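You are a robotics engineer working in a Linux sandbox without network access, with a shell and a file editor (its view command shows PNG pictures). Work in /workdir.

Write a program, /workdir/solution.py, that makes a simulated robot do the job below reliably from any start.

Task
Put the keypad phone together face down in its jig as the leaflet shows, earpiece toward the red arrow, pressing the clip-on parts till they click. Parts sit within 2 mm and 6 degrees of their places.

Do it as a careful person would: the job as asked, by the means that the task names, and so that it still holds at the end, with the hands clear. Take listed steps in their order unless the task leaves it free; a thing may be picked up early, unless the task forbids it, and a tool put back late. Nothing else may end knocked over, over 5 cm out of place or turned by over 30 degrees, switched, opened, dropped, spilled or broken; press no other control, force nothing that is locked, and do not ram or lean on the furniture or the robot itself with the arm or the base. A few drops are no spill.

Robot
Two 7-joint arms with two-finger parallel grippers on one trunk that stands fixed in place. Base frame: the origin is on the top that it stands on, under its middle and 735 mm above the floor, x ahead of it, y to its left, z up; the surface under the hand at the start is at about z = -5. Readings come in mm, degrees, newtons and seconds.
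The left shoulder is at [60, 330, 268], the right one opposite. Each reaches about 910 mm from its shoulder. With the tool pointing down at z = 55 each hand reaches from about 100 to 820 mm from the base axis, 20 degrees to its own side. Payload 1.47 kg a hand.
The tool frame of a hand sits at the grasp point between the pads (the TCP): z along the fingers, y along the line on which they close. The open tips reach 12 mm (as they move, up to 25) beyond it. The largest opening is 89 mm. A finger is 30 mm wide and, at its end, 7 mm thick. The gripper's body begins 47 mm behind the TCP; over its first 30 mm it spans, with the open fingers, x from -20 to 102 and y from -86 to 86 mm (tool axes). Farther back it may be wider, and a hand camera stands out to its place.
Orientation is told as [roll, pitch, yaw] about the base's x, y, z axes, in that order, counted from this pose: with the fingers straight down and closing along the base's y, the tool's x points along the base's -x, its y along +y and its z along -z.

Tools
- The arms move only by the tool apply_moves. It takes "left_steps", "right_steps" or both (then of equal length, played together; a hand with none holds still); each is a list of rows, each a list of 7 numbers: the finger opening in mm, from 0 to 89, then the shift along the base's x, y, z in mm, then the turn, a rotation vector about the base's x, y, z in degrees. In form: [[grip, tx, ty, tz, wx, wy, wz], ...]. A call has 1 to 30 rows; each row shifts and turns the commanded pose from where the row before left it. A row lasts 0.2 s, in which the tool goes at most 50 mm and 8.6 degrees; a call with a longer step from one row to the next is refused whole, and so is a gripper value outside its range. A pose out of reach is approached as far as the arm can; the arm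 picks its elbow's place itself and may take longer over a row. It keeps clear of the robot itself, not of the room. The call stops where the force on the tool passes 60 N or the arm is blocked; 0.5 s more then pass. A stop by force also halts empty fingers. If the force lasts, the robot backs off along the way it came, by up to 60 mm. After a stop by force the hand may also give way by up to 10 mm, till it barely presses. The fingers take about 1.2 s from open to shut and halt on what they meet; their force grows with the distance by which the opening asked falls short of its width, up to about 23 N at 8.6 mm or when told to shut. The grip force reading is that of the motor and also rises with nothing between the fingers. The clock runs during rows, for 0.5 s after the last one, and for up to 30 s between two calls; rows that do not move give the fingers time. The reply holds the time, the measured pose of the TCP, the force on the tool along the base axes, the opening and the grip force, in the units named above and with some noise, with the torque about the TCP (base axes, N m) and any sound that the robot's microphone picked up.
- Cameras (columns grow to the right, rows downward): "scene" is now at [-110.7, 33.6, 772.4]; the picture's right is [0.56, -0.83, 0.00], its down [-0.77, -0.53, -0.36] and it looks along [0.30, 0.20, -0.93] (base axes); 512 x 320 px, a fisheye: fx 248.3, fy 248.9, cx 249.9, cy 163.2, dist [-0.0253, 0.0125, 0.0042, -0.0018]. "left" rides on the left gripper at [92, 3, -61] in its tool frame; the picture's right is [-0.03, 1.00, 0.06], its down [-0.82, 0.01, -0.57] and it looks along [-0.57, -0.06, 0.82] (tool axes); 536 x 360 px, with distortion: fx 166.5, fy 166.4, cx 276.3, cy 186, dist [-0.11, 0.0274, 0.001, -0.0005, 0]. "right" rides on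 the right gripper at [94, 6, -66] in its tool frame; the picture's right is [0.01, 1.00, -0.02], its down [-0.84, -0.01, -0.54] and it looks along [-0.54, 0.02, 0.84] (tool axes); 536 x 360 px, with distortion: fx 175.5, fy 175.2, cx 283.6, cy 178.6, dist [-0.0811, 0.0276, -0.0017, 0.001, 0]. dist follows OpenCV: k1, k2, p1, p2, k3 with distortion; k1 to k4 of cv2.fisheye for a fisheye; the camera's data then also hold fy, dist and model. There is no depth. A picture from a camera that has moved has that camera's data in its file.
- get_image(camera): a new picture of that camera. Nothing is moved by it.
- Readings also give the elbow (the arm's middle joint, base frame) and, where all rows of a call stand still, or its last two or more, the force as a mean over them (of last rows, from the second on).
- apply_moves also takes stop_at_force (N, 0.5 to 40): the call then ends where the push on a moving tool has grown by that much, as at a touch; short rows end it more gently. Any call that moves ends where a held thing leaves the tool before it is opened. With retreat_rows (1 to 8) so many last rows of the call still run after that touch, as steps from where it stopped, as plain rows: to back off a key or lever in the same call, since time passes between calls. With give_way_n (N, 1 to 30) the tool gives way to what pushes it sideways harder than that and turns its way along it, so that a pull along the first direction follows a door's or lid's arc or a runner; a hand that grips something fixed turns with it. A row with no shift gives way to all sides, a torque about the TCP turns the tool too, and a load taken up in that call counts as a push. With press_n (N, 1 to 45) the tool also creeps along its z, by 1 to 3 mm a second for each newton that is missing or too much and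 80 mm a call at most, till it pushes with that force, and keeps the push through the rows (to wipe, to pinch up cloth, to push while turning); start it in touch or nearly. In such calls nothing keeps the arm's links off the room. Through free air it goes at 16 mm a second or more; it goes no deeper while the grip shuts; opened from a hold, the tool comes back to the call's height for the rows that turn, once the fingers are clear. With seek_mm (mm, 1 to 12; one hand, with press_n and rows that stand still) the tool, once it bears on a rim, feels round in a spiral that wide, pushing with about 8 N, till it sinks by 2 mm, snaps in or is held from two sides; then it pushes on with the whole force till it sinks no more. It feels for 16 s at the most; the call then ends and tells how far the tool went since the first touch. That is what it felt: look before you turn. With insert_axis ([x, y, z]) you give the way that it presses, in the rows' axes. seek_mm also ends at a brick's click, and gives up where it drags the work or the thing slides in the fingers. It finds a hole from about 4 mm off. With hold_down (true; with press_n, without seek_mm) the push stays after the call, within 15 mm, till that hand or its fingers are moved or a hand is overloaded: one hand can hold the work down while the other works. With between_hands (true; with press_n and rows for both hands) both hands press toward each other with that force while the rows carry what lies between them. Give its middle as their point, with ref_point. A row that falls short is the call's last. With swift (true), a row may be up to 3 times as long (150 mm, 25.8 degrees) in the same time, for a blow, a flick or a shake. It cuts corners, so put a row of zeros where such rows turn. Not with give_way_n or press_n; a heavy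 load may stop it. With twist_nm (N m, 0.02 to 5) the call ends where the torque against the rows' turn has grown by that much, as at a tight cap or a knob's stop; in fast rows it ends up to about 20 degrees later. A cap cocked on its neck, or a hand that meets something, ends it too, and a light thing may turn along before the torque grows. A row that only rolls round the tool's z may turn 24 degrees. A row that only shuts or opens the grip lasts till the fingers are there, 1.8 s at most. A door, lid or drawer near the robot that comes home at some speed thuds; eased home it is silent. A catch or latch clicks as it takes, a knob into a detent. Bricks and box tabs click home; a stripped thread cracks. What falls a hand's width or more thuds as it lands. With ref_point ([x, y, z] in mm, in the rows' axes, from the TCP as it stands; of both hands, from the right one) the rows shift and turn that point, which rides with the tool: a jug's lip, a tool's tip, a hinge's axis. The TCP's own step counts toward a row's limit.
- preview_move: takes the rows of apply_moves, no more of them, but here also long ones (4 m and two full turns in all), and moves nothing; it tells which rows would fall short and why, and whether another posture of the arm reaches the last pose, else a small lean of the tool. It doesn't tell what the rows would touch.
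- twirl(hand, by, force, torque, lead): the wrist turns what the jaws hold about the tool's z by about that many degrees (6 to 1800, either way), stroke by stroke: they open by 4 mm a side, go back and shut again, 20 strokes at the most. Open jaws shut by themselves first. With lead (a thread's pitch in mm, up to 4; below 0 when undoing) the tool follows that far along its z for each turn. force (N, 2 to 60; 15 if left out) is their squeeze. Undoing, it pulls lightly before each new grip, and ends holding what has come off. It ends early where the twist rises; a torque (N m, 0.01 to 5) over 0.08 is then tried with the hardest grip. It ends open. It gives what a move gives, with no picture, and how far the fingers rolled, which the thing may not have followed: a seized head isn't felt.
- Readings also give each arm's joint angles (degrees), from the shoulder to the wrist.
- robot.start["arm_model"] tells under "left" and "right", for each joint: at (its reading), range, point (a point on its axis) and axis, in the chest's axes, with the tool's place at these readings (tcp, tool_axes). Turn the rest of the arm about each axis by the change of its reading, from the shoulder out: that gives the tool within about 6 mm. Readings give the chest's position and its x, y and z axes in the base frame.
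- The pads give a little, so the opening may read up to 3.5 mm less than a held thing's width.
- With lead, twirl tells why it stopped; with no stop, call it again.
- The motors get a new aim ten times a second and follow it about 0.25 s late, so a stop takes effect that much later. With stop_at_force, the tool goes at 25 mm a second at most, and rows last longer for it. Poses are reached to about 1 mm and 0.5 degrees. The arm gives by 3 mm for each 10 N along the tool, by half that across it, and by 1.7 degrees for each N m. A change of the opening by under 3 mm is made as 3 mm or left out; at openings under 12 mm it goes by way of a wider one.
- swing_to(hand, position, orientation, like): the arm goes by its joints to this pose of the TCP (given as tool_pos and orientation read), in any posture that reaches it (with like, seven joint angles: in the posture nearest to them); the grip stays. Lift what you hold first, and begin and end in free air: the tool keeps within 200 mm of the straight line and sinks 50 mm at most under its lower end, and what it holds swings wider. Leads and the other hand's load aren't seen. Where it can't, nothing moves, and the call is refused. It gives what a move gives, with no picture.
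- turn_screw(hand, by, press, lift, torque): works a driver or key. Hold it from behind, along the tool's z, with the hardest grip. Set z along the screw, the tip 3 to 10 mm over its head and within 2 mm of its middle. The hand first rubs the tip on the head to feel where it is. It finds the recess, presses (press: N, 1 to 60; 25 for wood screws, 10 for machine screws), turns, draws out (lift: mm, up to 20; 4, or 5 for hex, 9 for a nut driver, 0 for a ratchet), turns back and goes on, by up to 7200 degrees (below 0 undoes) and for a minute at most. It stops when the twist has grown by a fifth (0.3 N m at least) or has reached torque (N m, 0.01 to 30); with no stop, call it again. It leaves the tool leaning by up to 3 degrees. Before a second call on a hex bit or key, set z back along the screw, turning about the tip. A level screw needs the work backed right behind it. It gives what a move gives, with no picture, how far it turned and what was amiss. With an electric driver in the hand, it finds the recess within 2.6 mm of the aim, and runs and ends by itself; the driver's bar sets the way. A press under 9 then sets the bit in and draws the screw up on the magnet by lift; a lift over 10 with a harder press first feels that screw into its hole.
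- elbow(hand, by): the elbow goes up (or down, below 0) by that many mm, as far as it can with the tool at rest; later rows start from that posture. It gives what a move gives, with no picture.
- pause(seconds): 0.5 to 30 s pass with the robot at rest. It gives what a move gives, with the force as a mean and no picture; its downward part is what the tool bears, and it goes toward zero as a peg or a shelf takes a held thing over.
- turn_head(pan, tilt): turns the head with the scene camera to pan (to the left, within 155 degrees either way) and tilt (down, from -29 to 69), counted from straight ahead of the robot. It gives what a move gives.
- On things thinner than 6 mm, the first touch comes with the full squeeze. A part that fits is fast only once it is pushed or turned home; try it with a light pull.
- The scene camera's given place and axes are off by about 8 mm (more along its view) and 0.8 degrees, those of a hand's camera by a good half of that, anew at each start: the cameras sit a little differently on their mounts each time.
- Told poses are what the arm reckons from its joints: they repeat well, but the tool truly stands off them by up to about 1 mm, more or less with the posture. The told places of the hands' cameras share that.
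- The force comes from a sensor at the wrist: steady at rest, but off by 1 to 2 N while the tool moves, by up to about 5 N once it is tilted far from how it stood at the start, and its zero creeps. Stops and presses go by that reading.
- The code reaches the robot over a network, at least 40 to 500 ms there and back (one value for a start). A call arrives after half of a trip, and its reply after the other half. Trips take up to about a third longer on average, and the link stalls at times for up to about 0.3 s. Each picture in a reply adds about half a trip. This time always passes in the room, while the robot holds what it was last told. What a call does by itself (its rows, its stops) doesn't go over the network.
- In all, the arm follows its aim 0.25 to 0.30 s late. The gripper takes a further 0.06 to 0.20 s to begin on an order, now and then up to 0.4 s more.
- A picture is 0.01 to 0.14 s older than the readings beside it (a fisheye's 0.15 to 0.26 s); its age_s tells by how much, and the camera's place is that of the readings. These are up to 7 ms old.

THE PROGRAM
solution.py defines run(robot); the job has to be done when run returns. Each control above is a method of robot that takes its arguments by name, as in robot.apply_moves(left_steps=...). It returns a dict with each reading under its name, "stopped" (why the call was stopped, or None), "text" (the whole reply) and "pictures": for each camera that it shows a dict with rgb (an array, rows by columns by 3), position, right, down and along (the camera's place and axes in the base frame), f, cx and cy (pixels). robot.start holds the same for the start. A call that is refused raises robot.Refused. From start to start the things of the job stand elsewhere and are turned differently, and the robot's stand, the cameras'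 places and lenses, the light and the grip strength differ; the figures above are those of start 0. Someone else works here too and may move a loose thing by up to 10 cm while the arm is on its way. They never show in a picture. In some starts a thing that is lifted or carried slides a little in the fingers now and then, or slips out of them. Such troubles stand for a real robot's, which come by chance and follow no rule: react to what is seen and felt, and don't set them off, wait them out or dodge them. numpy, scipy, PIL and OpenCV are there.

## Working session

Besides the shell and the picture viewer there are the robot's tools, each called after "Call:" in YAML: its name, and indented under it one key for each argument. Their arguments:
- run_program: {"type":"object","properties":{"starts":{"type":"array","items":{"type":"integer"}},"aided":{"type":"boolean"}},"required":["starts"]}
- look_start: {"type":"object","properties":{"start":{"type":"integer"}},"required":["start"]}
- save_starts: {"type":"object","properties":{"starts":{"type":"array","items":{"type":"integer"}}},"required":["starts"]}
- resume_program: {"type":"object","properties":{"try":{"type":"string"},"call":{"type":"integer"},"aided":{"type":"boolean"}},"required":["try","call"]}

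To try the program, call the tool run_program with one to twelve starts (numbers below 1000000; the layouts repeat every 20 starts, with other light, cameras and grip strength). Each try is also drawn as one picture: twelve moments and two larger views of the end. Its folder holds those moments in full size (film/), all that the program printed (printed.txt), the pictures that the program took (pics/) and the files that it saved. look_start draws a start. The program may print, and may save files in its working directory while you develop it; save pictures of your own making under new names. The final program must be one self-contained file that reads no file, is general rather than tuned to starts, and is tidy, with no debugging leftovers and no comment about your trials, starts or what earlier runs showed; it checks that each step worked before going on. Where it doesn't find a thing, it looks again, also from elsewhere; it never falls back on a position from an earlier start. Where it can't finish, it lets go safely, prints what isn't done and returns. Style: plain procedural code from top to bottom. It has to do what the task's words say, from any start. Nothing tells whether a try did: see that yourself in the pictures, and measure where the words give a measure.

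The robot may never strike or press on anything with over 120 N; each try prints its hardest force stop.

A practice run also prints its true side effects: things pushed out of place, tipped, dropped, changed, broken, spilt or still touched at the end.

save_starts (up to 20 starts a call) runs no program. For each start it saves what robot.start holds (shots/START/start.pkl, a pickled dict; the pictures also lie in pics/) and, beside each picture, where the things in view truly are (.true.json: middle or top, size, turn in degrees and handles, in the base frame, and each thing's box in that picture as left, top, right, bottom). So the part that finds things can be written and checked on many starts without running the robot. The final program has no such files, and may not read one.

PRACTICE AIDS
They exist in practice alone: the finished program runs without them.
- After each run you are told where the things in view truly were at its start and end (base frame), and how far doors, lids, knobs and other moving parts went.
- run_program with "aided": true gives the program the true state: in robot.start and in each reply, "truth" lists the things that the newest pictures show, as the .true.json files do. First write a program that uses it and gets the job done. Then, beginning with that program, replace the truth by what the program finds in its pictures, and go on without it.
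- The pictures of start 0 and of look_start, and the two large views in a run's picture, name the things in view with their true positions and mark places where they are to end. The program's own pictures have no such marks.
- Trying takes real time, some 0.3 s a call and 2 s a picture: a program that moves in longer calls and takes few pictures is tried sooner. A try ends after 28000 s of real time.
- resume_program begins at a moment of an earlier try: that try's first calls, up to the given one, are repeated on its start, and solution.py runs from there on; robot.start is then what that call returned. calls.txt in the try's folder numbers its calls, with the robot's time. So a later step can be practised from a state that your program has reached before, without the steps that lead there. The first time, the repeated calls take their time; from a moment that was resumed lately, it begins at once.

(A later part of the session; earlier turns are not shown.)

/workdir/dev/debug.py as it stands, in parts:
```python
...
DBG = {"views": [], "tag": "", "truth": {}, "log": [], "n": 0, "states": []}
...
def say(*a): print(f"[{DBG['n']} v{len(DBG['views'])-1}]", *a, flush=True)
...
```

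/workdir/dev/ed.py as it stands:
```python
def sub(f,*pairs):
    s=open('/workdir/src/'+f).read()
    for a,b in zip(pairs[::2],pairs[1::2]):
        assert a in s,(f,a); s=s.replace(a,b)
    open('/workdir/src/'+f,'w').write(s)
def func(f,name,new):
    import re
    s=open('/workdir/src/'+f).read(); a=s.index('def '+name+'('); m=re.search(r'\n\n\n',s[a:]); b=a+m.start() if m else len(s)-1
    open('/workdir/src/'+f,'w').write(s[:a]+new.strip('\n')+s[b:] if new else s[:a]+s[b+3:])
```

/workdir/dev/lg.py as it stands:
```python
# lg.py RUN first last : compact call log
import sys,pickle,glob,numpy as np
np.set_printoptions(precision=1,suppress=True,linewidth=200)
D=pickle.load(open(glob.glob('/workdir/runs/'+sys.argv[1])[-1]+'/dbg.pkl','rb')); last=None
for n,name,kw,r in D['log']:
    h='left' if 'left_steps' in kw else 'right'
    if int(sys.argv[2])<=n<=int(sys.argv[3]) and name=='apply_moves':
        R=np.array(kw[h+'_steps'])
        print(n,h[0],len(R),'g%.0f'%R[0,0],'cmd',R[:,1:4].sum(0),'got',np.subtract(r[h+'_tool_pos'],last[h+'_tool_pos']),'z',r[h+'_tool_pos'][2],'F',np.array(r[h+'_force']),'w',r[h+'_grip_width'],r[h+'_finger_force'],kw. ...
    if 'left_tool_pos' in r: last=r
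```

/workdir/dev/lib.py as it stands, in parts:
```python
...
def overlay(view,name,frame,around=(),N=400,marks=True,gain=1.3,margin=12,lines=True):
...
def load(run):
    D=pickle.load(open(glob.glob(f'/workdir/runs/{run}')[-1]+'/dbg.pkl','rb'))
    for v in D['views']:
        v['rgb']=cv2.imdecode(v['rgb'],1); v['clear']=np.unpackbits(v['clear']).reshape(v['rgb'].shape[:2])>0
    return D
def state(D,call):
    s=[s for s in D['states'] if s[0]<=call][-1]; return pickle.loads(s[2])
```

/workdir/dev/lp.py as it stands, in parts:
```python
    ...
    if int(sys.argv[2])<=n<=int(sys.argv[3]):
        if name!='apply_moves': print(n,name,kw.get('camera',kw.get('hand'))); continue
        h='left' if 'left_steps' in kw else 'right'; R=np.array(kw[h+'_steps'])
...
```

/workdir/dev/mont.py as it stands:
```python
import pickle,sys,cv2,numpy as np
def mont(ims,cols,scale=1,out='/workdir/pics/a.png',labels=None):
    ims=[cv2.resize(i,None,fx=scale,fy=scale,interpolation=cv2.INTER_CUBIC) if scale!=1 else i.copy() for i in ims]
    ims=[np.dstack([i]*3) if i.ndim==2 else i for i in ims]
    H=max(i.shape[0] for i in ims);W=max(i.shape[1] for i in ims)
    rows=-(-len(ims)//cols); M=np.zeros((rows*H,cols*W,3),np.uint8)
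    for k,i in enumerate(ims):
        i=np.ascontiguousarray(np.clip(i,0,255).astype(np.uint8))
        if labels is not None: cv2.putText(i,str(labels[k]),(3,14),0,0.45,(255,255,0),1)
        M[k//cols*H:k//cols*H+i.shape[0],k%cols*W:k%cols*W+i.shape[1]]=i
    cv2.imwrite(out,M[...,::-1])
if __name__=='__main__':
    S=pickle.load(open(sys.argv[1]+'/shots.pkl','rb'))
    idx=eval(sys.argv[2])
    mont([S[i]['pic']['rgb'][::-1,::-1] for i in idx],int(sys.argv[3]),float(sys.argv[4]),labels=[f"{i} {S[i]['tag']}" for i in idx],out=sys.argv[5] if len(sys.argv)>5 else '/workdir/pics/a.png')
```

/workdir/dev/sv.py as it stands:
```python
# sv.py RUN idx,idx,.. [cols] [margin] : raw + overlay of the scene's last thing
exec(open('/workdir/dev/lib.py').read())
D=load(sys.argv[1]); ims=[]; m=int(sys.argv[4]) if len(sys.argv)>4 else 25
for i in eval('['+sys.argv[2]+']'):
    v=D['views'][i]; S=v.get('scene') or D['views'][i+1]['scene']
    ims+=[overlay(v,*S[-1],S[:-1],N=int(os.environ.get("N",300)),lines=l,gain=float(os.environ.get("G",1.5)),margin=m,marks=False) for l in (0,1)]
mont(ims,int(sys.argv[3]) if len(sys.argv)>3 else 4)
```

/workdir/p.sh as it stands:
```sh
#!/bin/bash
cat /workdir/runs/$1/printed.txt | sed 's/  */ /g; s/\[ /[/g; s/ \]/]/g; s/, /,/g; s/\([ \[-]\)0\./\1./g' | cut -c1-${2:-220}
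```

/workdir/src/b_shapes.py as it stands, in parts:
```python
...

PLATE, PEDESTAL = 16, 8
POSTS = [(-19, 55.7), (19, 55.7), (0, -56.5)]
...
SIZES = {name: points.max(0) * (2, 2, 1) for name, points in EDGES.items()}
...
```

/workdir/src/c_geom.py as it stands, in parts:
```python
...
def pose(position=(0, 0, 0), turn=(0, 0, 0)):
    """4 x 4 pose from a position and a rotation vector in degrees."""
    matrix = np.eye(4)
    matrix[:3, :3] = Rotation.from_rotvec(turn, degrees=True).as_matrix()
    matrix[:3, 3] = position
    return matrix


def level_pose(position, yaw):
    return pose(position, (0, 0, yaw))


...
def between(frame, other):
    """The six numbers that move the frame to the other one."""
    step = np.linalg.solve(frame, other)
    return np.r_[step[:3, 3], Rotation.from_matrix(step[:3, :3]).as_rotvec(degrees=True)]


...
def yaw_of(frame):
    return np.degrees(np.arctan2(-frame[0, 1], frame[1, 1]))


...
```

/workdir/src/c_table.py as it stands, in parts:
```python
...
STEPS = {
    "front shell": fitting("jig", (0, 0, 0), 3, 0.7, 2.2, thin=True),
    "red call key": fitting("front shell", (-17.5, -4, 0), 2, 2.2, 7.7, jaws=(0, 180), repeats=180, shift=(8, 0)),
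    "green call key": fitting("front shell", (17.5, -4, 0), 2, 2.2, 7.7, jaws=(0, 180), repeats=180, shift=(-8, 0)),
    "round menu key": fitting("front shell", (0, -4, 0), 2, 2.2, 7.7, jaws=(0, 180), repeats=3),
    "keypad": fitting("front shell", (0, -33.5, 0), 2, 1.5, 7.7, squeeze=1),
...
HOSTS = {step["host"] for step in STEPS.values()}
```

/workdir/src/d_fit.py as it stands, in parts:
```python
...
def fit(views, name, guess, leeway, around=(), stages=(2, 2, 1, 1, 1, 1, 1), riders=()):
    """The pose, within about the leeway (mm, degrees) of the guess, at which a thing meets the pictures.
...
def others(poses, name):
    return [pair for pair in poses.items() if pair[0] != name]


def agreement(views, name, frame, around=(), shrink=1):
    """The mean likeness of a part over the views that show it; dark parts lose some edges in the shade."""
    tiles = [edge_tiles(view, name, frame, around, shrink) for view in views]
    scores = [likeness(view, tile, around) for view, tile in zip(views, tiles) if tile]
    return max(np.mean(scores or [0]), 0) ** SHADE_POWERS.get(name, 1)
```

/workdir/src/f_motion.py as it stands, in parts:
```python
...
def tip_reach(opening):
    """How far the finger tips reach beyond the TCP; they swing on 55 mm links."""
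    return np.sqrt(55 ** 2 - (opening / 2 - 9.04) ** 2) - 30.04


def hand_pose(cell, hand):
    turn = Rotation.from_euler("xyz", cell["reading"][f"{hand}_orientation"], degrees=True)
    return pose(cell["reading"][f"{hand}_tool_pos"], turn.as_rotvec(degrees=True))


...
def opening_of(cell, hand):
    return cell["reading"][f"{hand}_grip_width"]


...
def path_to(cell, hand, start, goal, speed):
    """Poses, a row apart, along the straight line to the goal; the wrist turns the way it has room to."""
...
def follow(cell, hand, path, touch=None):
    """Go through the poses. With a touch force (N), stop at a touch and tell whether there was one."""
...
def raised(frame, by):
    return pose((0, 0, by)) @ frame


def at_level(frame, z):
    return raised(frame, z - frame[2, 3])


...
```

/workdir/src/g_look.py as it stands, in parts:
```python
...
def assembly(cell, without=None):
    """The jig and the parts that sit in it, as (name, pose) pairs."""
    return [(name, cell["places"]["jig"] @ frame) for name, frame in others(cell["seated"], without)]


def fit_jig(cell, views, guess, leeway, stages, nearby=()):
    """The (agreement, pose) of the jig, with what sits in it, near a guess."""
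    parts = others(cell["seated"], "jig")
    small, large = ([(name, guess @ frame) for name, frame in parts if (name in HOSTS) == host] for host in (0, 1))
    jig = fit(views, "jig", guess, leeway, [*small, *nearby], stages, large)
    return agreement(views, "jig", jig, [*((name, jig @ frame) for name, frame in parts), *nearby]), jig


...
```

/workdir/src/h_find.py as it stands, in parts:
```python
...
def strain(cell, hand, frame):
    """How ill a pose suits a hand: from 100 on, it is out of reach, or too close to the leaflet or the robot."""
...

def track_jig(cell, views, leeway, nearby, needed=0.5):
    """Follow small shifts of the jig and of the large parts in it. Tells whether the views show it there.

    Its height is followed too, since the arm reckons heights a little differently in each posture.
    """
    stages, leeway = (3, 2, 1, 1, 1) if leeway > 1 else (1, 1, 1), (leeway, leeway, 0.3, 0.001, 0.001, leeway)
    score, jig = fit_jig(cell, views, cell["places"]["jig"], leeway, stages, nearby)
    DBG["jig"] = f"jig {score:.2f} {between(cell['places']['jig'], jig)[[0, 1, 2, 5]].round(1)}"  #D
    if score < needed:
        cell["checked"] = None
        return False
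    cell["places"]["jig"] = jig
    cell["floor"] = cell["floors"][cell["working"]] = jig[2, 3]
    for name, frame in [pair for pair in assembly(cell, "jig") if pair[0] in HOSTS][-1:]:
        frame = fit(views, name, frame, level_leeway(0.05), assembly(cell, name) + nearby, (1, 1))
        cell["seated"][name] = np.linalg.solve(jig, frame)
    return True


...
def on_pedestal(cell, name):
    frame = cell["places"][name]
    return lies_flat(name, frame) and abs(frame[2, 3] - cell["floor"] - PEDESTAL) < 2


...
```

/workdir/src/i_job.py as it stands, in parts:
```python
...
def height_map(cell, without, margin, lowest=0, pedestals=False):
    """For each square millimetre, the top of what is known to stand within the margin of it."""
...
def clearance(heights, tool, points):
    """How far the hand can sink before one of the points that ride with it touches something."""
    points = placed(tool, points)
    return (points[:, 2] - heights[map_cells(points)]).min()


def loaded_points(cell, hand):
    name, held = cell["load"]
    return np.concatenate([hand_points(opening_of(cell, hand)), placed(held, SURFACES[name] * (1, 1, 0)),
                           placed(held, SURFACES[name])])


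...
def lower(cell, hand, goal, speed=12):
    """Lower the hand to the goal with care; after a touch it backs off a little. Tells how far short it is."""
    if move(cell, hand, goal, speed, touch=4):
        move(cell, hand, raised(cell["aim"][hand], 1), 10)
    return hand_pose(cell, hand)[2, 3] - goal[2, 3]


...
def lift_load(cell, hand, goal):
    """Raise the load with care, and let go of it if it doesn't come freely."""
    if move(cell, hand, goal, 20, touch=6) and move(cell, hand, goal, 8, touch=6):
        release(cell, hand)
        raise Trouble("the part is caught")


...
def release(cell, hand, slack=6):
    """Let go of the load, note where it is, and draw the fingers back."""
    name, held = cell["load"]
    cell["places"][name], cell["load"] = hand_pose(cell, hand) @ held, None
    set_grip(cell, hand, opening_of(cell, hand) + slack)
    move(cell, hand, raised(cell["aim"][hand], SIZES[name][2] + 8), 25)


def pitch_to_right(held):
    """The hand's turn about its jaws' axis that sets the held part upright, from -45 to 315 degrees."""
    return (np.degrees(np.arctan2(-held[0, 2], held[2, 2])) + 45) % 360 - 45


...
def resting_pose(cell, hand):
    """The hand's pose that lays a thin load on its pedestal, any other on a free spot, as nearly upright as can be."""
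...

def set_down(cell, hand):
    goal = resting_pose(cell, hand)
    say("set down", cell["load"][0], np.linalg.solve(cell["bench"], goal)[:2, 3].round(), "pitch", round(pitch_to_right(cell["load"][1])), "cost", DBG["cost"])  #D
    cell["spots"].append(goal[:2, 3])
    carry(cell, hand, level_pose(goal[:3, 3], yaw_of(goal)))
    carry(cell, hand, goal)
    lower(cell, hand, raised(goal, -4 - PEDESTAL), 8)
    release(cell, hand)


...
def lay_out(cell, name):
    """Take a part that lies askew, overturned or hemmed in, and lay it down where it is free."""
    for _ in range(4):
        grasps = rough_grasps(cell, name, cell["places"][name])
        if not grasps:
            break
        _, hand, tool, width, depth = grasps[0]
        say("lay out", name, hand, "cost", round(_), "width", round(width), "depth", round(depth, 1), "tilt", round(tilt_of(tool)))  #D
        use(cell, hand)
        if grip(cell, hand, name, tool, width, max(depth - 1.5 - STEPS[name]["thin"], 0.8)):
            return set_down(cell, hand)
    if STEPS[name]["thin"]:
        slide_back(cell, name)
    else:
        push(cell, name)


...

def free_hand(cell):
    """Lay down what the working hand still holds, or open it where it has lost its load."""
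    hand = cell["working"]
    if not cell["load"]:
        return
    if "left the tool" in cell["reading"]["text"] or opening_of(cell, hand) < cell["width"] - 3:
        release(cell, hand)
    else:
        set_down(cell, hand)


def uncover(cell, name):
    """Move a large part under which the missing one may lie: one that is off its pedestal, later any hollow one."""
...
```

View /workdir/runs/050_start501/film.png

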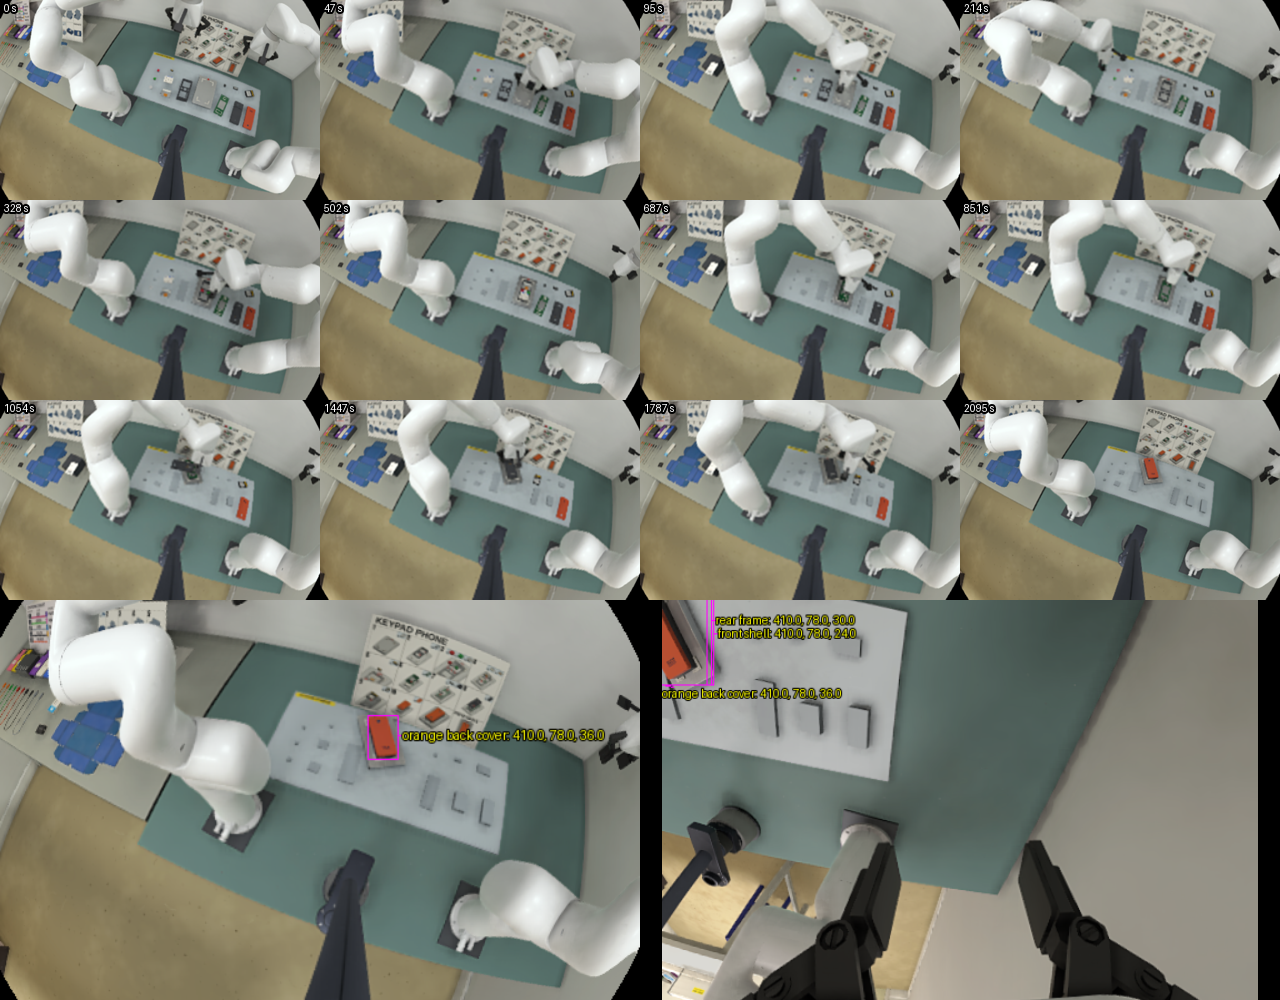

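```bash
cd /workdir && sed -n 12,40p dev/lib.py | cut -c1-220; cat src/g_look.py | sed -n 17,147p | grep -v '#D$'; ls runs/050_start501/pics | grep -E "^(604|60[0-9]|62[0-9]|63[0-9]).*png"
```

```text
def mkview(p,blur=0.7):
    v={k:p[k] for k in('rgb','f','fy','cx','cy','dist','model')}; P=np.eye(4); P[:3,:3]=geo.camR(p); P[:3,3]=p['position']
    v['pose']=P; v['blur']=blur; v['clear']=np.ones(p['rgb'].shape[:2],bool); return v
def overlay(view,name,frame,around=(),N=400,marks=True,gain=1.3,margin=12,lines=True):
    px=project(view,placed(frame,EDGES[name]))
    px=np.clip(px,0,[536,360]); lo=px.min(0)-margin; hi=px.max(0)+margin; k=N/(hi-lo).max(); lo=(lo+hi)/2-N/k/2
    im=cv2.warpAffine(view['rgb'],np.array([[k,0,-k*lo[0]],[0,k,-k*lo[1]]]),(N,N),flags=cv2.INTER_CUBIC)
    cl=cv2.warpAffine(view['clear'].astype(np.uint8),np.array([[k,0,-k*lo[0]],[0,k,-k*lo[1]]]),(N,N))
    im=np.clip(im*gain,0,255).astype(np.uint8); im[cl==0]=im[cl==0]*0.8+np.array([0,0,50])
    if lines:
        lab=draw([*around,(name,frame)],lambda p:(project(view,p)-lo)*k,view['pose'][:3,3],np.array([N,N]))
        e=(lab!=np.roll(lab,1,0))|(lab!=np.roll(lab,1,1)); o=cv2.dilate((lab>=OWN).astype(np.uint8),np.ones((3,3)))>0
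        im[e&o]=im[e&o]*0.4+np.array([0,150,150]); im[e&~o]=im[e&~o]*0.6+np.array([90,0,90])
    m=edge_marks(view,name,frame,around) if marks and lines else None
    if m:
        a=project(view,placed(frame,m['points']))
        for p,q,w in zip(a,m['pixels'],m['weights']):
            s=np.linalg.norm(w[1])
            if s>2: cv2.line(im,tuple(((p-lo)*k).astype(int)),tuple(((p-lo)*k+(q-p)*25).astype(int)),(255,0,0) if s>5 else (255,255,0),1)
    return np.ascontiguousarray(im[::-1,::-1])
exec(compile(open('/workdir/dev/debug.py').read(),'debug','exec'))
def load(run):
    D=pickle.load(open(glob.glob(f'/workdir/runs/{run}')[-1]+'/dbg.pkl','rb'))
    for v in D['views']:
        v['rgb']=cv2.imdecode(v['rgb'],1); v['clear']=np.unpackbits(v['clear']).reshape(v['rgb'].shape[:2])>0
    return D
def state(D,call):
    s=[s for s in D['states'] if s[0]<=call][-1]; return pickle.loads(s[2])
def finger_mask(view, hand, opening, margin):
    """The pixels of a hand camera that the gripper leaves free."""
    mask = np.ones(view["rgb"].shape[:2], np.uint8)
    for low, high in gripper_boxes(opening):
        corners = list(product(*zip(np.subtract(low, margin), np.add(high, margin))))
        cv2.fillConvexPoly(mask, cv2.convexHull(np.round(project(view, placed(hand, corners))).astype(np.int32)), 0)
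    return cv2.erode(mask, np.ones((3, 3), np.uint8)) > 0


def take_view(cell, hand):
    """A picture from a hand's camera, with its place corrected by the calibration."""
    picture = cell["robot"].get_image(camera=hand)["pictures"][hand]
    told = pose(picture["position"], Rotation.from_matrix(
        np.column_stack([picture["right"], picture["down"], picture["along"]])).as_rotvec(degrees=True))
    view = {key: picture[key] for key in ("rgb", "f", "fy", "cx", "cy", "dist", "model")}
    view.update(pose=moved(told, cell["mount"].get(hand, np.zeros(6))), blur=cell["blur"][hand])
    margin = 0.3 if hand in cell["mount"] else 6
    view["clear"] = finger_mask(view, hand_pose(cell, hand), opening_of(cell, hand), margin)
    return view


def turns_about_z(step, span=360, base=np.eye(4)):
    return [level_pose((0, 0, 0), yaw) @ base for yaw in np.arange(-span / 2, span / 2, step)]


def best_of(found):
    return max(found, key=lambda pair: pair[0])


def assembly(cell, without=None):
    """The jig and the parts that sit in it, as (name, pose) pairs."""
    return [(name, cell["places"]["jig"] @ frame) for name, frame in others(cell["seated"], without)]


def fit_jig(cell, views, guess, leeway, stages, nearby=()):
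    """The (agreement, pose) of the jig, with what sits in it, near a guess."""
    parts = others(cell["seated"], "jig")
    small, large = ([(name, guess @ frame) for name, frame in parts if (name in HOSTS) == host] for host in (0, 1))
    jig = fit(views, "jig", guess, leeway, [*small, *nearby], stages, large)
    return agreement(views, "jig", jig, [*((name, jig @ frame) for name, frame in parts), *nearby]), jig


def spot_jig(cell, view, spot):
    """The best (agreement, pose) of the jig about a spot, going by its own looks or by the largest part on top."""
    found = []
    for name in {"jig", [name for name in cell["seated"] if name in HOSTS][-1]}:
        seat = cell["seated"][name]
        for _, frame in search([view], name, spot, 160, [cell["floor"] + seat[2, 3]], turns_about_z(3), 6):
            guess = frame @ np.linalg.inv(seat)
            found.append(fit_jig(cell, [view], guess, (9, 9, 12, 0.3, 0.3, 5), (3, 3, 2, 2, 1, 1)))
    return best_of(found)


def find_jig(cell, hand):
    """Look for the jig from high up, from one place after another."""
    found, cell["grip"][hand] = [], 89
    for x, y, yaw in [(340, 0, 90), (300, 0, 180), (340, 0, 270), (360, 150, 90), (360, -150, 270)]:
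        hop(cell, hand, level_pose((x, y, 170), yaw * SIDES[hand] if y == 0 else yaw))
        found.append(spot_jig(cell, take_view(cell, hand), np.array([x, y])))
        if found[-1][0] > SURE:
            break
    score, jig = best_of(found)
    if score < LIKELY:
        raise Trouble("the jig is nowhere to be seen")
    return jig


def solve_mount(views, jigs, jig):
    """The camera's offset on its bracket and the jig's pose that make all views of the jig agree."""
    values, leeway = np.zeros(12), (9, 9, 15, 1, 1, 1, 20, 20, 0.001, 0.002, 0.002, 5)
    for repeat in range(4):
        marks = [edge_marks({**view, "pose": moved(view["pose"], values[:6])}, "jig",
                            moved(jig, values[6:]) if repeat else seen) for view, seen in zip(views, jigs)]
        for _ in range(2):
            values = robust_step(lambda v: np.concatenate([
                mark_errors(mark, moved(jig, v[6:]), {**view, "pose": moved(view["pose"], v[:6])})
                for view, mark in zip(views, marks) if mark]), values, leeway)
    return values[:6], moved(jig, values[6:])


def calibrate(cell, hand):
    """Feel the height of the jig, then learn from views all round it how the hand's camera really sits."""
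    use(cell, hand)
    jig = find_jig(cell, hand)
    over = level_pose((*jig[:2, 3], cell["floor"] + 65), yaw_of(cell["aim"][hand]))
    cell["grip"][hand] = 20
    hop(cell, hand, over)
    if not move(cell, hand, raised(over, -45), 10, touch=3):
        raise Trouble("the jig isn't where it was seen")
    move(cell, hand, raised(cell["aim"][hand], 2), 10)
    move(cell, hand, raised(cell["aim"][hand], -5), 2.5, touch=2.5)
    cell["floor"] = cell["floors"][hand] = hand_pose(cell, hand)[2, 3] - tip_reach(opening_of(cell, hand)) - PLATE
    move(cell, hand, over, 60)
    cell["grip"][hand] = 89

    views, jigs = [], []
    for turn, ahead, height in [(90, 35, 70), (90, 45, 130), (180, 10, 70), (180, 40, 110), (270, 35, 70),
                                (270, 0, 110), (15, 10, 70)]:
        spot = level_pose((*jig[:2, 3], cell["floor"] + height), turn * SIDES[hand]) @ pose((ahead, 0, 0))
        hop(cell, hand, spot)
        view = take_view(cell, hand)
        guess = search([view], "jig", jig[:3, 3], 30, [jig[2, 3]], turns_about_z(2, 8, jig), 1)[0][1]
        seen = fit([view], "jig", guess, (9, 9, 9, 0.5, 0.5, 3), stages=(4, 4, 3, 2, 2))
        if agreement([view], "jig", seen, shrink=2) > SURE:
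            views.append(view)
            jigs.append(seen)
    if len(views) < 5:
        raise Trouble(f"the {hand} camera doesn't see the jig well enough")
    mount, jig = solve_mount(views, jigs, level_pose((*jig[:2, 3], cell["floor"]), yaw_of(jig)))
    views = [{**view, "pose": moved(view["pose"], mount)} for view in views]
    cell["mount"][hand], cell["places"]["jig"] = mount, level_pose(jig[:3, 3], yaw_of(jig))
    cell["blur"][hand] = min(np.arange(0.4, 1.7, 0.2), key=lambda blur: sum(
        edge_marks({**view, "blur": blur}, "jig", jig)["noise"] for view in views[1:4:2]))


def sweep(cell, hand, outward):
    """Views of this hand's half of the bench."""
    use(cell, hand)
    views, cell["grip"][hand] = [], 89
    for aside in (100, 205, 310) if outward else (250, 145, 40):
        spot = placed(cell["bench"], (-SIDES[hand] * aside, 10, 125))
        while reach_of(hand, spot) < NEAREST + 15:
            spot[0] += 5
        hop(cell, hand, level_pose(spot, yaw_of(cell["bench"]) + 90 + SIDES[hand] * (90 if outward else -90)))
        views.append(take_view(cell, hand))
    return views
607_left.png
```

```bash
cd /workdir && cat > dev/jv.py <<'E'
# jv.py RUN views call [cols] : whole views with the jig as known at that call
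exec(open('/workdir/dev/lib.py').read())
D=load(sys.argv[1]); c=state(D,int(sys.argv[3])); ims=[]
for i in eval('['+sys.argv[2]+']'):
    ims.append(overlay(D['views'][i],'jig',c['places']['jig'],assembly(c,'jig'),N=int(os.environ.get("N",420)),marks=False,gain=float(os.environ.get("G",1.4)),margin=40))
mont(ims,int(sys.argv[4]) if len(sys.argv)>4 else 3)
E
python3 dev/jv.py 050_start501 85,88,89,92,93,94 600
```

```text
(no output)
```

View /workdir/pics/a.png

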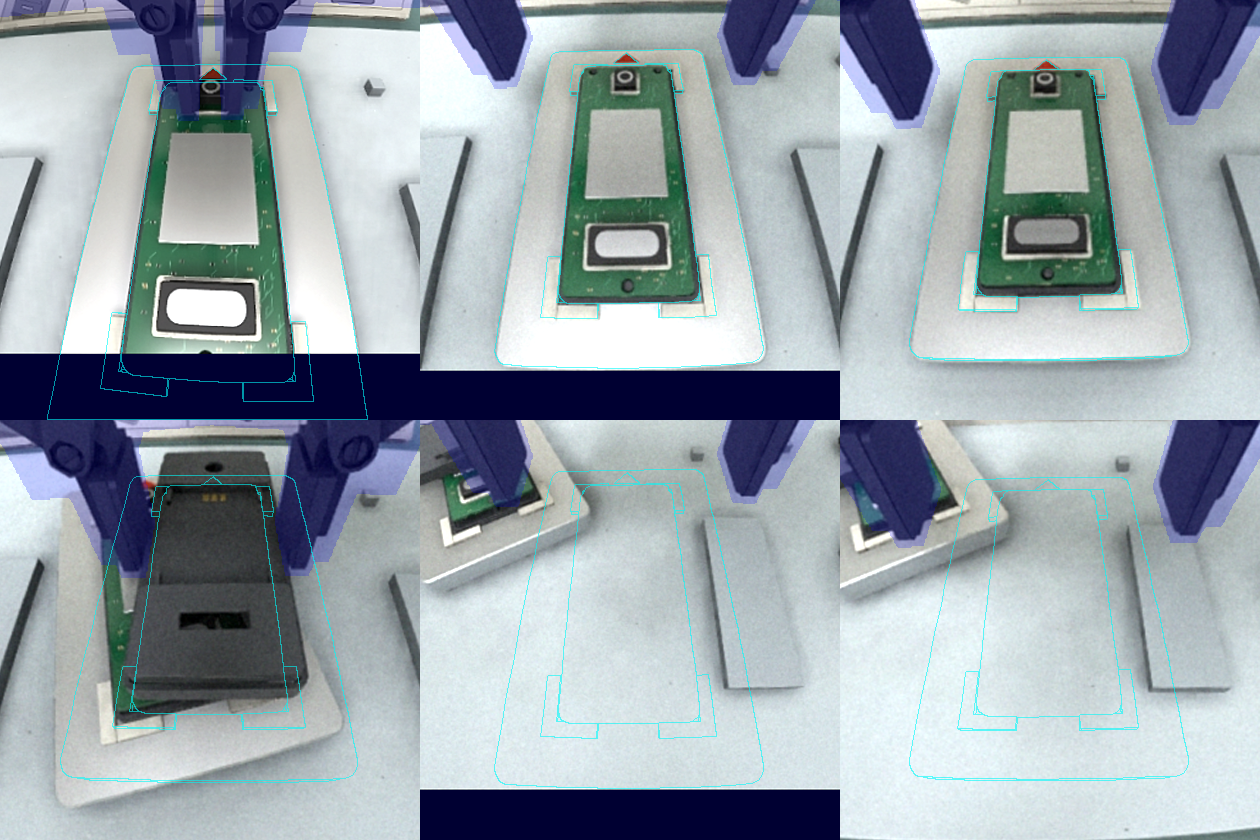

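```bash
cd /workdir && grep -n "def agreement" -A22 src/d_fit.py; grep -n "^def fit" -A20 src/d_fit.py; grep -h SLID runs/0[345]*/printed.txt | sed 's/  */ /g' | grep -o "\[[^[]*\] SLID \[[^]]*\]" | tr '\n' ';'; cat > /tmp/t.py <<'E'
exec(open('/workdir/dev/lib.py').read())
D=load('050_start501'); c=state(D,627); v=D['views'][92]; name,held=c['load']
r=[r for n,_,_,r in D['log'] if n==626][0]; c['reading']=r; tool=hand_pose(c,'right')
piv=pose((0,0,-tip_reach(56)+5))
for a in range(-24,25,8):
    g=tool@piv@pose(turn=(0,a,0))@np.linalg.inv(piv)@held
    f=fit([v],name,g,(3,3,3,3,3,0.1),[],(3,2,2,1,1,1)); print(a,round(agreement([v],name,f,[]),2),between(tool@held,f).round(1))
E
python3 /tmp/t.py
```

```text
187:def agreement(views, name, frame, around=(), shrink=1):
188-    """The mean likeness of a part over the views that show it; dark parts lose some edges in the shade."""
189-    tiles = [edge_tiles(view, name, frame, around, shrink) for view in views]
190-    scores = [likeness(view, tile, around) for view, tile in zip(views, tiles) if tile]
191-    return max(np.mean(scores or [0]), 0) ** SHADE_POWERS.get(name, 1)
161:def fit(views, name, guess, leeway, around=(), stages=(2, 2, 1, 1, 1, 1, 1), riders=()):
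162-    """The pose, within about the leeway (mm, degrees) of the guess, at which a thing meets the pictures.
163-
164-    The things around it stay where they are; the riders move with it, and their edges count too.
165-    """
166-    pivot, step = level_pose(middle_of(name, guess), yaw_of(guess)), np.zeros(6)
167-    group = {member: np.linalg.solve(pivot, frame) for member, frame in [(name, guess), *riders]}
168-    for shrink in stages:
169-        poses = {member: moved(pivot, step) @ inside for member, inside in group.items()}
170-        marks = [(edge_marks(view, member, poses[member], [*around, *others(poses, member)], shrink), group[member])
171-                 for view in views for member in group]
172-        marks = [pair for pair in marks if pair[0]]
173-        if not marks:
174-            continue
175-        last, step = step, robust_step(
176-            lambda s: np.concatenate([mark_errors(mark, moved(pivot, s) @ inside) for mark, inside in marks]),
177-            step, leeway)
178-        if shrink == 1 and np.abs((step - last) * (1, 1, 1, *[SIZES[name].max() / 115] * 3)).max() < 0.04:
179-            break
180-    return moved(pivot, step) @ group[name]
181-
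[0.39 0.87] SLID [-0.1 0. -4.6 0. -0. 0.1];[0.7 0.86] SLID [ 0.1 -0. 1.3 -1.5 -0.1 0.8];[0.6 0.89] SLID [-2.5 0.1 -1. 0.4 -3.5 -0. ];[0.53 0.75] SLID [-0.5 -0.3 2.9 2.1 -0.2 -0. ];[0.72 0.86] SLID [-0.1 0. -1.4 2.1 0.6 0.9];[0.38 0.88] SLID [ 2.9 0.2 -4.7 3. -1.9 0. ];[0.82 0.95] SLID [ 0.2 -4.4 2.8 -0.6 3.5 -0. ];-24 0.33 [-0.2 -2.6  6.3 15.2 -0.1  0.1]
-16 0.46 [-0.4 -0.1  2.3  7.8 -2.7  0.5]
-8 0.52 [-0.2  0.6 -0.9  4.  -0.4  0.2]
0 0.72 [-0.1  0.3 -4.2 -1.1  0.1 -0. ]
8 0.74 [ 0.   2.5 -4.1 -3.4 -0.7 -0.2]
16 0.38 [ -0.5  -0.5   1.3 -11.9  -1.3  -0.4]
24 0.28 [  0.1   1.2  -0.3 -22.1  -1.2  -0.3]
```

```bash
cd /workdir && python3 - <<'E'
exec(open('dev/ed.py').read())
func('i_job.py','carry','''
def carry(cell, hand, goal, unseen=PEDESTAL):
    """Bring the loaded hand over the goal: low, so that nothing can fall far, but with room for the load to sag.

    Up to the unseen height, things may stand anywhere.
    """
    name, start, points = cell["load"][0], cell["aim"][hand], loaded_points(cell, hand)
    unseen = max([unseen, *(PEDESTAL + STEPS[stray]["hollow"] for stray in cell["strays"])])
    heights, room = height_map(cell, name, 9, unseen, True), 2 + 0.6 * SIZES[name][2] + SIZES[name].max() / 20
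    path = [start, *path_to(cell, hand, start, at_level(goal, start[2, 3]), 70)]
    lifts = [room - clearance(heights, tool, points) for tool in path]
    path = [raised(tool, max(lift - 3 * max(abs(row - index) - 1, 0) for row, lift in enumerate(lifts)))
            for index, tool in enumerate(path)]
    lift_load(cell, hand, path[0])
    follow(cell, hand, path + path[-1:])
''')
func('i_job.py','set_down','''
def set_down(cell, hand, goal, unseen=PEDESTAL):
    say("set down", cell["load"][0], np.linalg.solve(cell["bench"], goal)[:2, 3].round(), "pitch", round(pitch_to_right(cell["load"][1])), "cost", DBG.get("cost"))  #D
    cell["spots"].append(goal[:2, 3])
    carry(cell, hand, level_pose(goal[:3, 3], yaw_of(goal)), unseen)
    carry(cell, hand, goal, unseen)
    lower(cell, hand, raised(goal, -4 - PEDESTAL), 8)
    release(cell, hand)
''')
func('i_job.py','free_hand','''
def free_hand(cell):
    """Put down what the working hand still holds, or open it where it has lost its load."""
    hand, (name, held) = cell["working"], cell["load"]
    if "left the tool" in cell["reading"]["text"] or opening_of(cell, hand) < cell["width"] - 3:
        release(cell, hand)
    else:
        # By now the jig may stand anywhere but on a pedestal.
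        origin = cell["places"][name] @ np.linalg.inv(held)
        back = on_pedestal(cell, name) and strain(cell, hand, origin) < 100
        set_down(cell, hand, origin if back else resting_pose(cell, hand), PHONE_TOP)
''')
sub('i_job.py','return set_down(cell, hand)','return set_down(cell, hand, resting_pose(cell, hand))',
'''            free_hand(cell)
''','''            if cell["load"]:
                free_hand(cell)
''')
sub('b_shapes.py','PLATE, PEDESTAL = 16, 8','PLATE, PEDESTAL, PHONE_TOP = 16, 8, 37')
E
sed -n 60,72p src/b_shapes.py; cat > /tmp/t.py <<'E'
exec(open('/workdir/dev/lib.py').read())
import re
for run in ['050_start501','049_start416','047_start307']:
    D=load(run); txt=open(f'/workdir/runs/{run}/printed.txt').read(); out=[]
    for m in re.finditer(r'\[(\d+) v(\d+)\] +(check failed|check|sight|set down rear|set down back)',txt):
        n,i=int(m.group(1)),int(m.group(2))
        if run.endswith('501') and 880<n<1050: continue
        c=state(D,n-(m.group(3)!='set down rear' and m.group(3)!='set down back')); V=D['views'][i-1:i+1] if 'check' in m.group(3) else [D['views'][i]]
        near=[] if 'check' in m.group(3) else V[0].get('scene',[None])[-1:]
        if near==[None]:
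            if not c['load']: continue
            c['reading']=[r for k,nm,_,r in D['log'] if k<=n and nm=='apply_moves'][-1]; near=[(c['load'][0],hand_pose(c,c['working'])@c['load'][1])]
        s,j=fit_jig(c,V,c['places']['jig'],(3,3,.3,.001,.001,3),(3,2,1,1),near)
        c['places']['jig']=j; top,F=[p for p in assembly(c) if p[0] in HOSTS][-1]
        out.append(f"{m.group(3)[:7].replace('check f','F').replace('check','c').replace('sight','s')}{top[0]} {s:.2f}/{agreement(V,top,F,assembly(c,top)+near):.2f}".replace('0.','.'))
    print(run,*out,sep='; ')
E
python3 /tmp/t.py
```

```text
def jig_corner(sx, sy):
    ring = np.array([(28.6, 46.2), (33.7, 46.2), (33.7, 57), (33.7, 68.7), (23, 68.7), (12.2, 68.7),
                     (12.2, 63.6), (28.6, 63.6)]) * (sx, sy)
    return ring[::sx * sy]


PLATE, PEDESTAL, PHONE_TOP = 16, 8, 37
POSTS = [(-19, 55.7), (19, 55.7), (0, -56.5)]
SHAPES = {
    "jig": [
        solid("metal", 0, PLATE, outline(102.8, 170.8, 5.7)),
        solid("red", 16.2, 16.2, np.array([(-7.8, 73.1), (7.8, 73.1), (0, 83.1)])),
050_start501; cj .84/.84; sj .71/.71; sf .75/.97; sf .73/.96; cf .85/.98; sf .77/.98; sf .89/.95; sf .87/.91; cf .75/.92; sf .52/.91; sf .85/.73; sf .86/.73; Fc .70/.84; cc .70/.84; sc .53/.78; sc .51/.83; cc .73/.77; set dowc .22/.00; Fc .10/.05; cc .11/.02; cc .10/.01; cc .77/.73; sc .79/.00; Fr .62/.90; cr .63/.88; Fr .63/.89; cr .63/.89; Fr .56/.89; Fr .55/.90; Fr .55/.89; cr .59/.88; sr .59/.90; sr .76/.34
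049_start416; cj .81/.81; sj .83/.83; sf .74/.97; sf .80/.97; cf .76/.99; sf .76/.97; cf .75/.97; sf .49/.73; cf .80/.99; sf .72/.91; cf .75/.92; sf .67/.94; sf .81/.70; sc .54/.77; Fc .68/.83; cc .68/.84; cc .77/.92; sc .78/.76; Fc .68/.87; cc .70/.88; sc .54/.00; cr .73/.90; cr .75/.90; cr .75/.91; sr .70/.96; sr .60/.38
047_start307; cj .96/.96; sj .97/.97; sf .95/.99; cf .91/.98; sf .90/.97; sf .92/.98; cf .96/.98; sf .98/.98; cf .95/.97; sf .90/.91; cf .95/.96; sf .84/.91; cf .95/.95; sf .96/.76; cc .94/.94; cc .94/.92; cc .94/.92; sc .87/.79; sc .92/.74; sc .88/.00; sr .88/.64; sr .87/.68; cr .90/.92; set dowr .10/.07; Fr .12/.11; cr .07/.02; set dowr .15/.17; cr .90/.91; set dowr .00/.00; cr .90/.92; set dowr .00/.00; cr .90/.92; sr .85/.43
```

```bash
cd /workdir && python3 - <<'E'
exec(open('dev/ed.py').read())
func('g_look.py','fit_jig','''
def fit_jig(cell, views, guess, leeway, stages, nearby=()):
    """The (agreement, pose) of the jig near a guess. It is pale, so the largest part on top may vouch for it."""
    parts = others(cell["seated"], "jig")
    small, large = ([(name, guess @ frame) for name, frame in parts if (name in HOSTS) == host] for host in (0, 1))
    jig = fit(views, "jig", guess, leeway, [*small, *nearby], stages, large)
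    poses = {name: jig @ frame for name, frame in cell["seated"].items()}
    scores = [agreement(views, name, poses[name], [*others(poses, name), *nearby])
              for name, _ in [("jig", jig), *large[-1:]]]
    return max(scores[0], np.mean(scores)), jig
''')
sub('h_find.py','nearby, needed=0.5)','nearby, needed=0.45)')
E
cat > sec.sh <<'E'
#!/bin/bash
/workdir/p.sh $1 ${3:-130} | awk -v a="== $2" 'index($0,a){f=1;print;next} /==/{f=0} f' | grep -v -E "near|SOUND|check [lr]|straighten" | sed 's/^\[[0-9]* v[0-9]*\] dab \[[^]]*\]/d/' | awk '/^d /{printf "%s ",$0; next} {print}'
E
chmod +x sec.sh; ./sec.sh 050_start513 "green" | head -4;  ./sec.sh 050_start513 "round" | head -9; ./sec.sh 050_start513 earpiece | head -12; ./sec.sh 050_start509 circuit | head -12;  ./sec.sh 050_start514 circuit
```

```text
[178 v33] == green call key
[186 v35] locate green call key left .88 [288.3 237.9 11. 3.7 3.6] foot 8.78 
[194 v35] grip left 12.7 [.1 .2 .3] 1.0
green call key: the green call key lies crosswise
[251 v42] == round menu key
[279 v46] locate round menu key right .93 [232.3 233.7 9.8 -92.4 1.1] foot 7.72 
[293 v46] grip right 18.7 [-.3 -.1 .] .0
[297 v47] sight jig .84 [-.2 .1 .3 -.1] held [-.1 .1 -. -. . -.] [.38 .88] SLID [2.9 .2 -4.7 3. -1.9 .] 
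d [-.9 .2 3.9 -.1] .0 d [.1 .3 2.1 -.1] .0 d [-.1 -. 1.8 .4] .0 d [-.2 -.1 2.1 -.1] .0 d [.6 -.6 1.8 -.1] .0 d [.6 -.2 2. -.1] .0 d [.8 .8 -1. .4] .0 [319 v49] locate round menu key right .96 [328.9 -32.5 19.4 -88.1 9.7] foot 17.27 jig .89 [-.2 -.1 -.2 .2]
[319 v49] sits? [-1.81 .3 1.27 .4 9.66 .57]
[319 v49] lay out round menu key right cost 20 width 19 depth 2.0 tilt 4
[329 v49] grip right 4.3 [-1.4 -2.6 3.9] 13.0
round menu key: the fingers didn't close on the round menu key
[526 v86] == earpiece
[549 v90] locate earpiece left .92 [377.3 173.9 9.2 94. 1.5] foot 8.7 
[549 v90] seat green call key .69 gap 221
[559 v90] grip left 16.1 [-.2 -.3 -.2] 1.0
[565 v91] sight jig .64 [.4 .1 .4 .] held [. -.3 -.1 .1 -. .] [.82 .95] SLID [.2 -4.4 2.8 -.6 3.5 -.] 
d [.3 -.5 6.4 .1] 10.6 d [.4 -.2 6.5 .1] 10.6 [577 v93] locate earpiece left .9 [392.5 -28.8 21.4 -84. 1.3] foot 20.79 jig .78 [.4 -.3 -.4 -.3]
[577 v93] sits? [-.95 4.16 2.59 -. -. 1.21]
[577 v93] push earpiece left [5. 6.] cost 41
[596 v97] locate earpiece left .9 [393. -28.8 20.8 -82.7 2.4] foot 20.07 jig .78 [.7 -.4 .3 -.2]
[596 v97] sits? [-1.2 4.96 1.87 -. -. 2.74]
[596 v97] push earpiece left [6. -5.] cost 97
[613 v101] locate earpiece left .96 [409. -27.7 16. 89.1 13.5] foot 20.51 -1.0 jig .71 [.7 -.6 .5 -.3]
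[381 v62] == circuit board
[388 v64] locate circuit board left .87 [294.3 -84.3 12.3 105.6 .2] foot 8.76 
[388 v64] lay out circuit board left cost 10 width 50 depth 4 tilt 0
[407 v64] grip left 42.4 [-.3 1.5 5.] 13.0
circuit board: the fingers didn't close on the circuit board
[420 v68] locate circuit board left .9 [297.9 -92.9 12.4 105.5 .4] foot 8.57 
[420 v68] lay out circuit board left cost 19 width 50 depth 4 tilt 0
[426 v68] grip left 41.2 [-1.4 2.1 5.8] 12.0
circuit board: the fingers didn't close on the circuit board
[439 v72] locate circuit board left .88 [300. -101.2 12. 104.1 .2] foot 8.13 
[439 v72] lay out circuit board left cost 25 width 50 depth 4 tilt 0
[453 v72] grip left 50.0 [-.3 -.2 -.] 1.0
[503 v78] == circuit board
[511 v80] locate circuit board right .82 [238.8 -92. 14.6 101.1 .6] foot 8.98 
[516 v80] blocked 1.5
[516 v80] lay out circuit board right cost 27 width 50 depth 4 tilt 0
[528 v80] grip right 49.9 [. -.1 .1] 1.0
[528 v80] set down circuit board [118. 28.] pitch 0 cost (-12,-20)
[550 v84] locate circuit board right .83 [239.3 -92.3 14.8 90.4 .6] foot 9.53 
[558 v84] grip right 49.9 [.3 -.4 .5] .0
[562 v85] sight jig .78 [-.2 .1 .4 .1] held [-.1 -.3 -.2 -.2 -.1 -.1] [.87 .86] 
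d [-.2 -. 4.2 .3] .9 d [.9 .3 4.4 .3] .9 d [.5 .4 4. .3] .9 d [.1 -.8 3.8 -.2] .9 d [-.4 .2 .6 -.2] .9 [580 v87] locate circuit board right .93 [279.3 26. 30. -90.2 .3] foot 24.73 jig .80 [-.1 -.2 -.4 .]
[580 v87] sits? [-.28 . .03 -. . -.39]
[584 v87] pat [-.4 -. 1.]
[585 v87] lay out circuit board right cost 9 width 50 depth 4 tilt 0
[597 v87] grip right 49.9 [-.4 -.4 .2] 1.0
[597 v87] set down circuit board [118. -40.] pitch 0 cost (-7,-20)
[616 v91] locate circuit board right .79 [237.4 -91.8 14.3 -89.9 .7] foot 8.34 
[622 v91] grip right 49.9 [.3 -.4 .3] 1.0
[626 v92] sight jig .91 [. -.2 .1 .] held [. -.3 .1 -.3 . -.1] [.81 .82] 
d [.1 -.1 . .2] 1.4 [636 v94] locate circuit board right .88 [279. 25.6 30.5 -90. .4] foot 24.42 jig .91 [-. .2 . .]
[636 v94] sits? [-.06 -.31 -. -. . -.03]
[643 v94] pat [-.4 -. -.]
```

```bash
cd /workdir && python3 dev/lg.py 050_start509 391 396 170;  python3 dev/lg.py 050_start509 404 407 170; echo; python3 dev/lg.py 050_start509 424 426 170; echo; python3 dev/lg.py 050_start509 449 453 170; N=420 G=1.3 python3 dev/sv.py 050_start509 63,67,71 6 25
```

```text
391 l 5 g55 cmd [  0.   0. -28.] got [  0.    0.4 -28. ] z 43.5 F [-0.1 -0.4  0.7] w 54.8 0.1  
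392 l 6 g55 cmd [  0.   -0.  -13.6] got [ -0.1  -1.  -13.5] z 30.0 F [-0.3 -1.2  1.8] w 55.2 0.7 4 
393 l 2 g55 cmd [0.3 0.7 3. ] got [0.5 1.4 2.4] z 32.4 F [-0.1 -0.2  0.6] w 54.8 0.1  
394 l 2 g55 cmd [ 0.  0. -3.] got [ 0.  -1.3 -1.7] z 30.7 F [-0.3 -0.9  2.7] w 55.2 0.6 4 
395 l 1 g55 cmd [0.1 0.6 2.7] got [-0.5  2.3  1. ] z 31.7 F [-1.8 -1.7  2.5] w 55.2 1.2  
396 l 2 g55 cmd [ 0.  -0.1 -2.7] got [ 0.9 -1.8 -0.8] z 30.9 F [0.4 0.4 3.3] w 55.2 0.3 4 
404 l 1 g55 cmd [0.1 0.1 2.2] got [-0.3  1.   0.6] z 32.0 F [ 0.4 -0.4  1.9] w 54.8 0.1  
405 l 2 g55 cmd [ 0.  0. -3.] got [ 0.5 -2.  -0.8] z 31.2 F [ 0.  -0.5  4.4] w 55.2 0.4 4 
406 l 1 g39 cmd [0. 0. 0.] got [ 0.5 -0.1  3.8] z 35.0 F [-2.2  1.5 13.1] w 42.4 15.2  
407 l 2 g39 cmd [0. 0. 0.] got [ 0.1 -0.1  0. ] z 35.0 F [-2.   1.4 13.1] w 42.4 15.9  

424 l 6 g55 cmd [  0.   -0.  -13.6] got [  0.6  -1.  -11.8] z 31.5 F [ 0.  -0.1  4.1] w 55.2 0.6 4 
425 l 1 g39 cmd [0. 0. 0.] got [ 0.7 -1.7  4.6] z 36.1 F [-1.2  2.5 11.8] w 41.2 15.7  
426 l 2 g39 cmd [0. 0. 0.] got [ 0.1 -0.2 -0.1] z 36.0 F [-0.9  1.9 11.4] w 41.2 15.1  

449 l 2 g55 cmd [ 0.  0. -3.] got [ 0.  -0.3 -2.6] z 31.0 F [ 0.  -0.2  0.6] w 54.8 0.1 4 
450 l 1 g55 cmd [-0.2  0.   2.7] got [-0.1  0.3  1.8] z 32.8 F [ 0.2 -0.1  0.6] w 54.8 0.1  
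451 l 2 g55 cmd [ 0.  0. -3.] got [ 0.   0.  -2.5] z 30.3 F [0.2 0.  0.6] w 54.8 0.1 4 
452 l 1 g39 cmd [0. 0. 0.] got [0.  0.1 0. ] z 30.3 F [0.1 0.2 0.8] w 50.0 28.3  
453 l 2 g39 cmd [0. 0. 0.] got [0. 0. 0.] z 30.3 F [0.2 0.  0.9] w 50.0 28.3  
```

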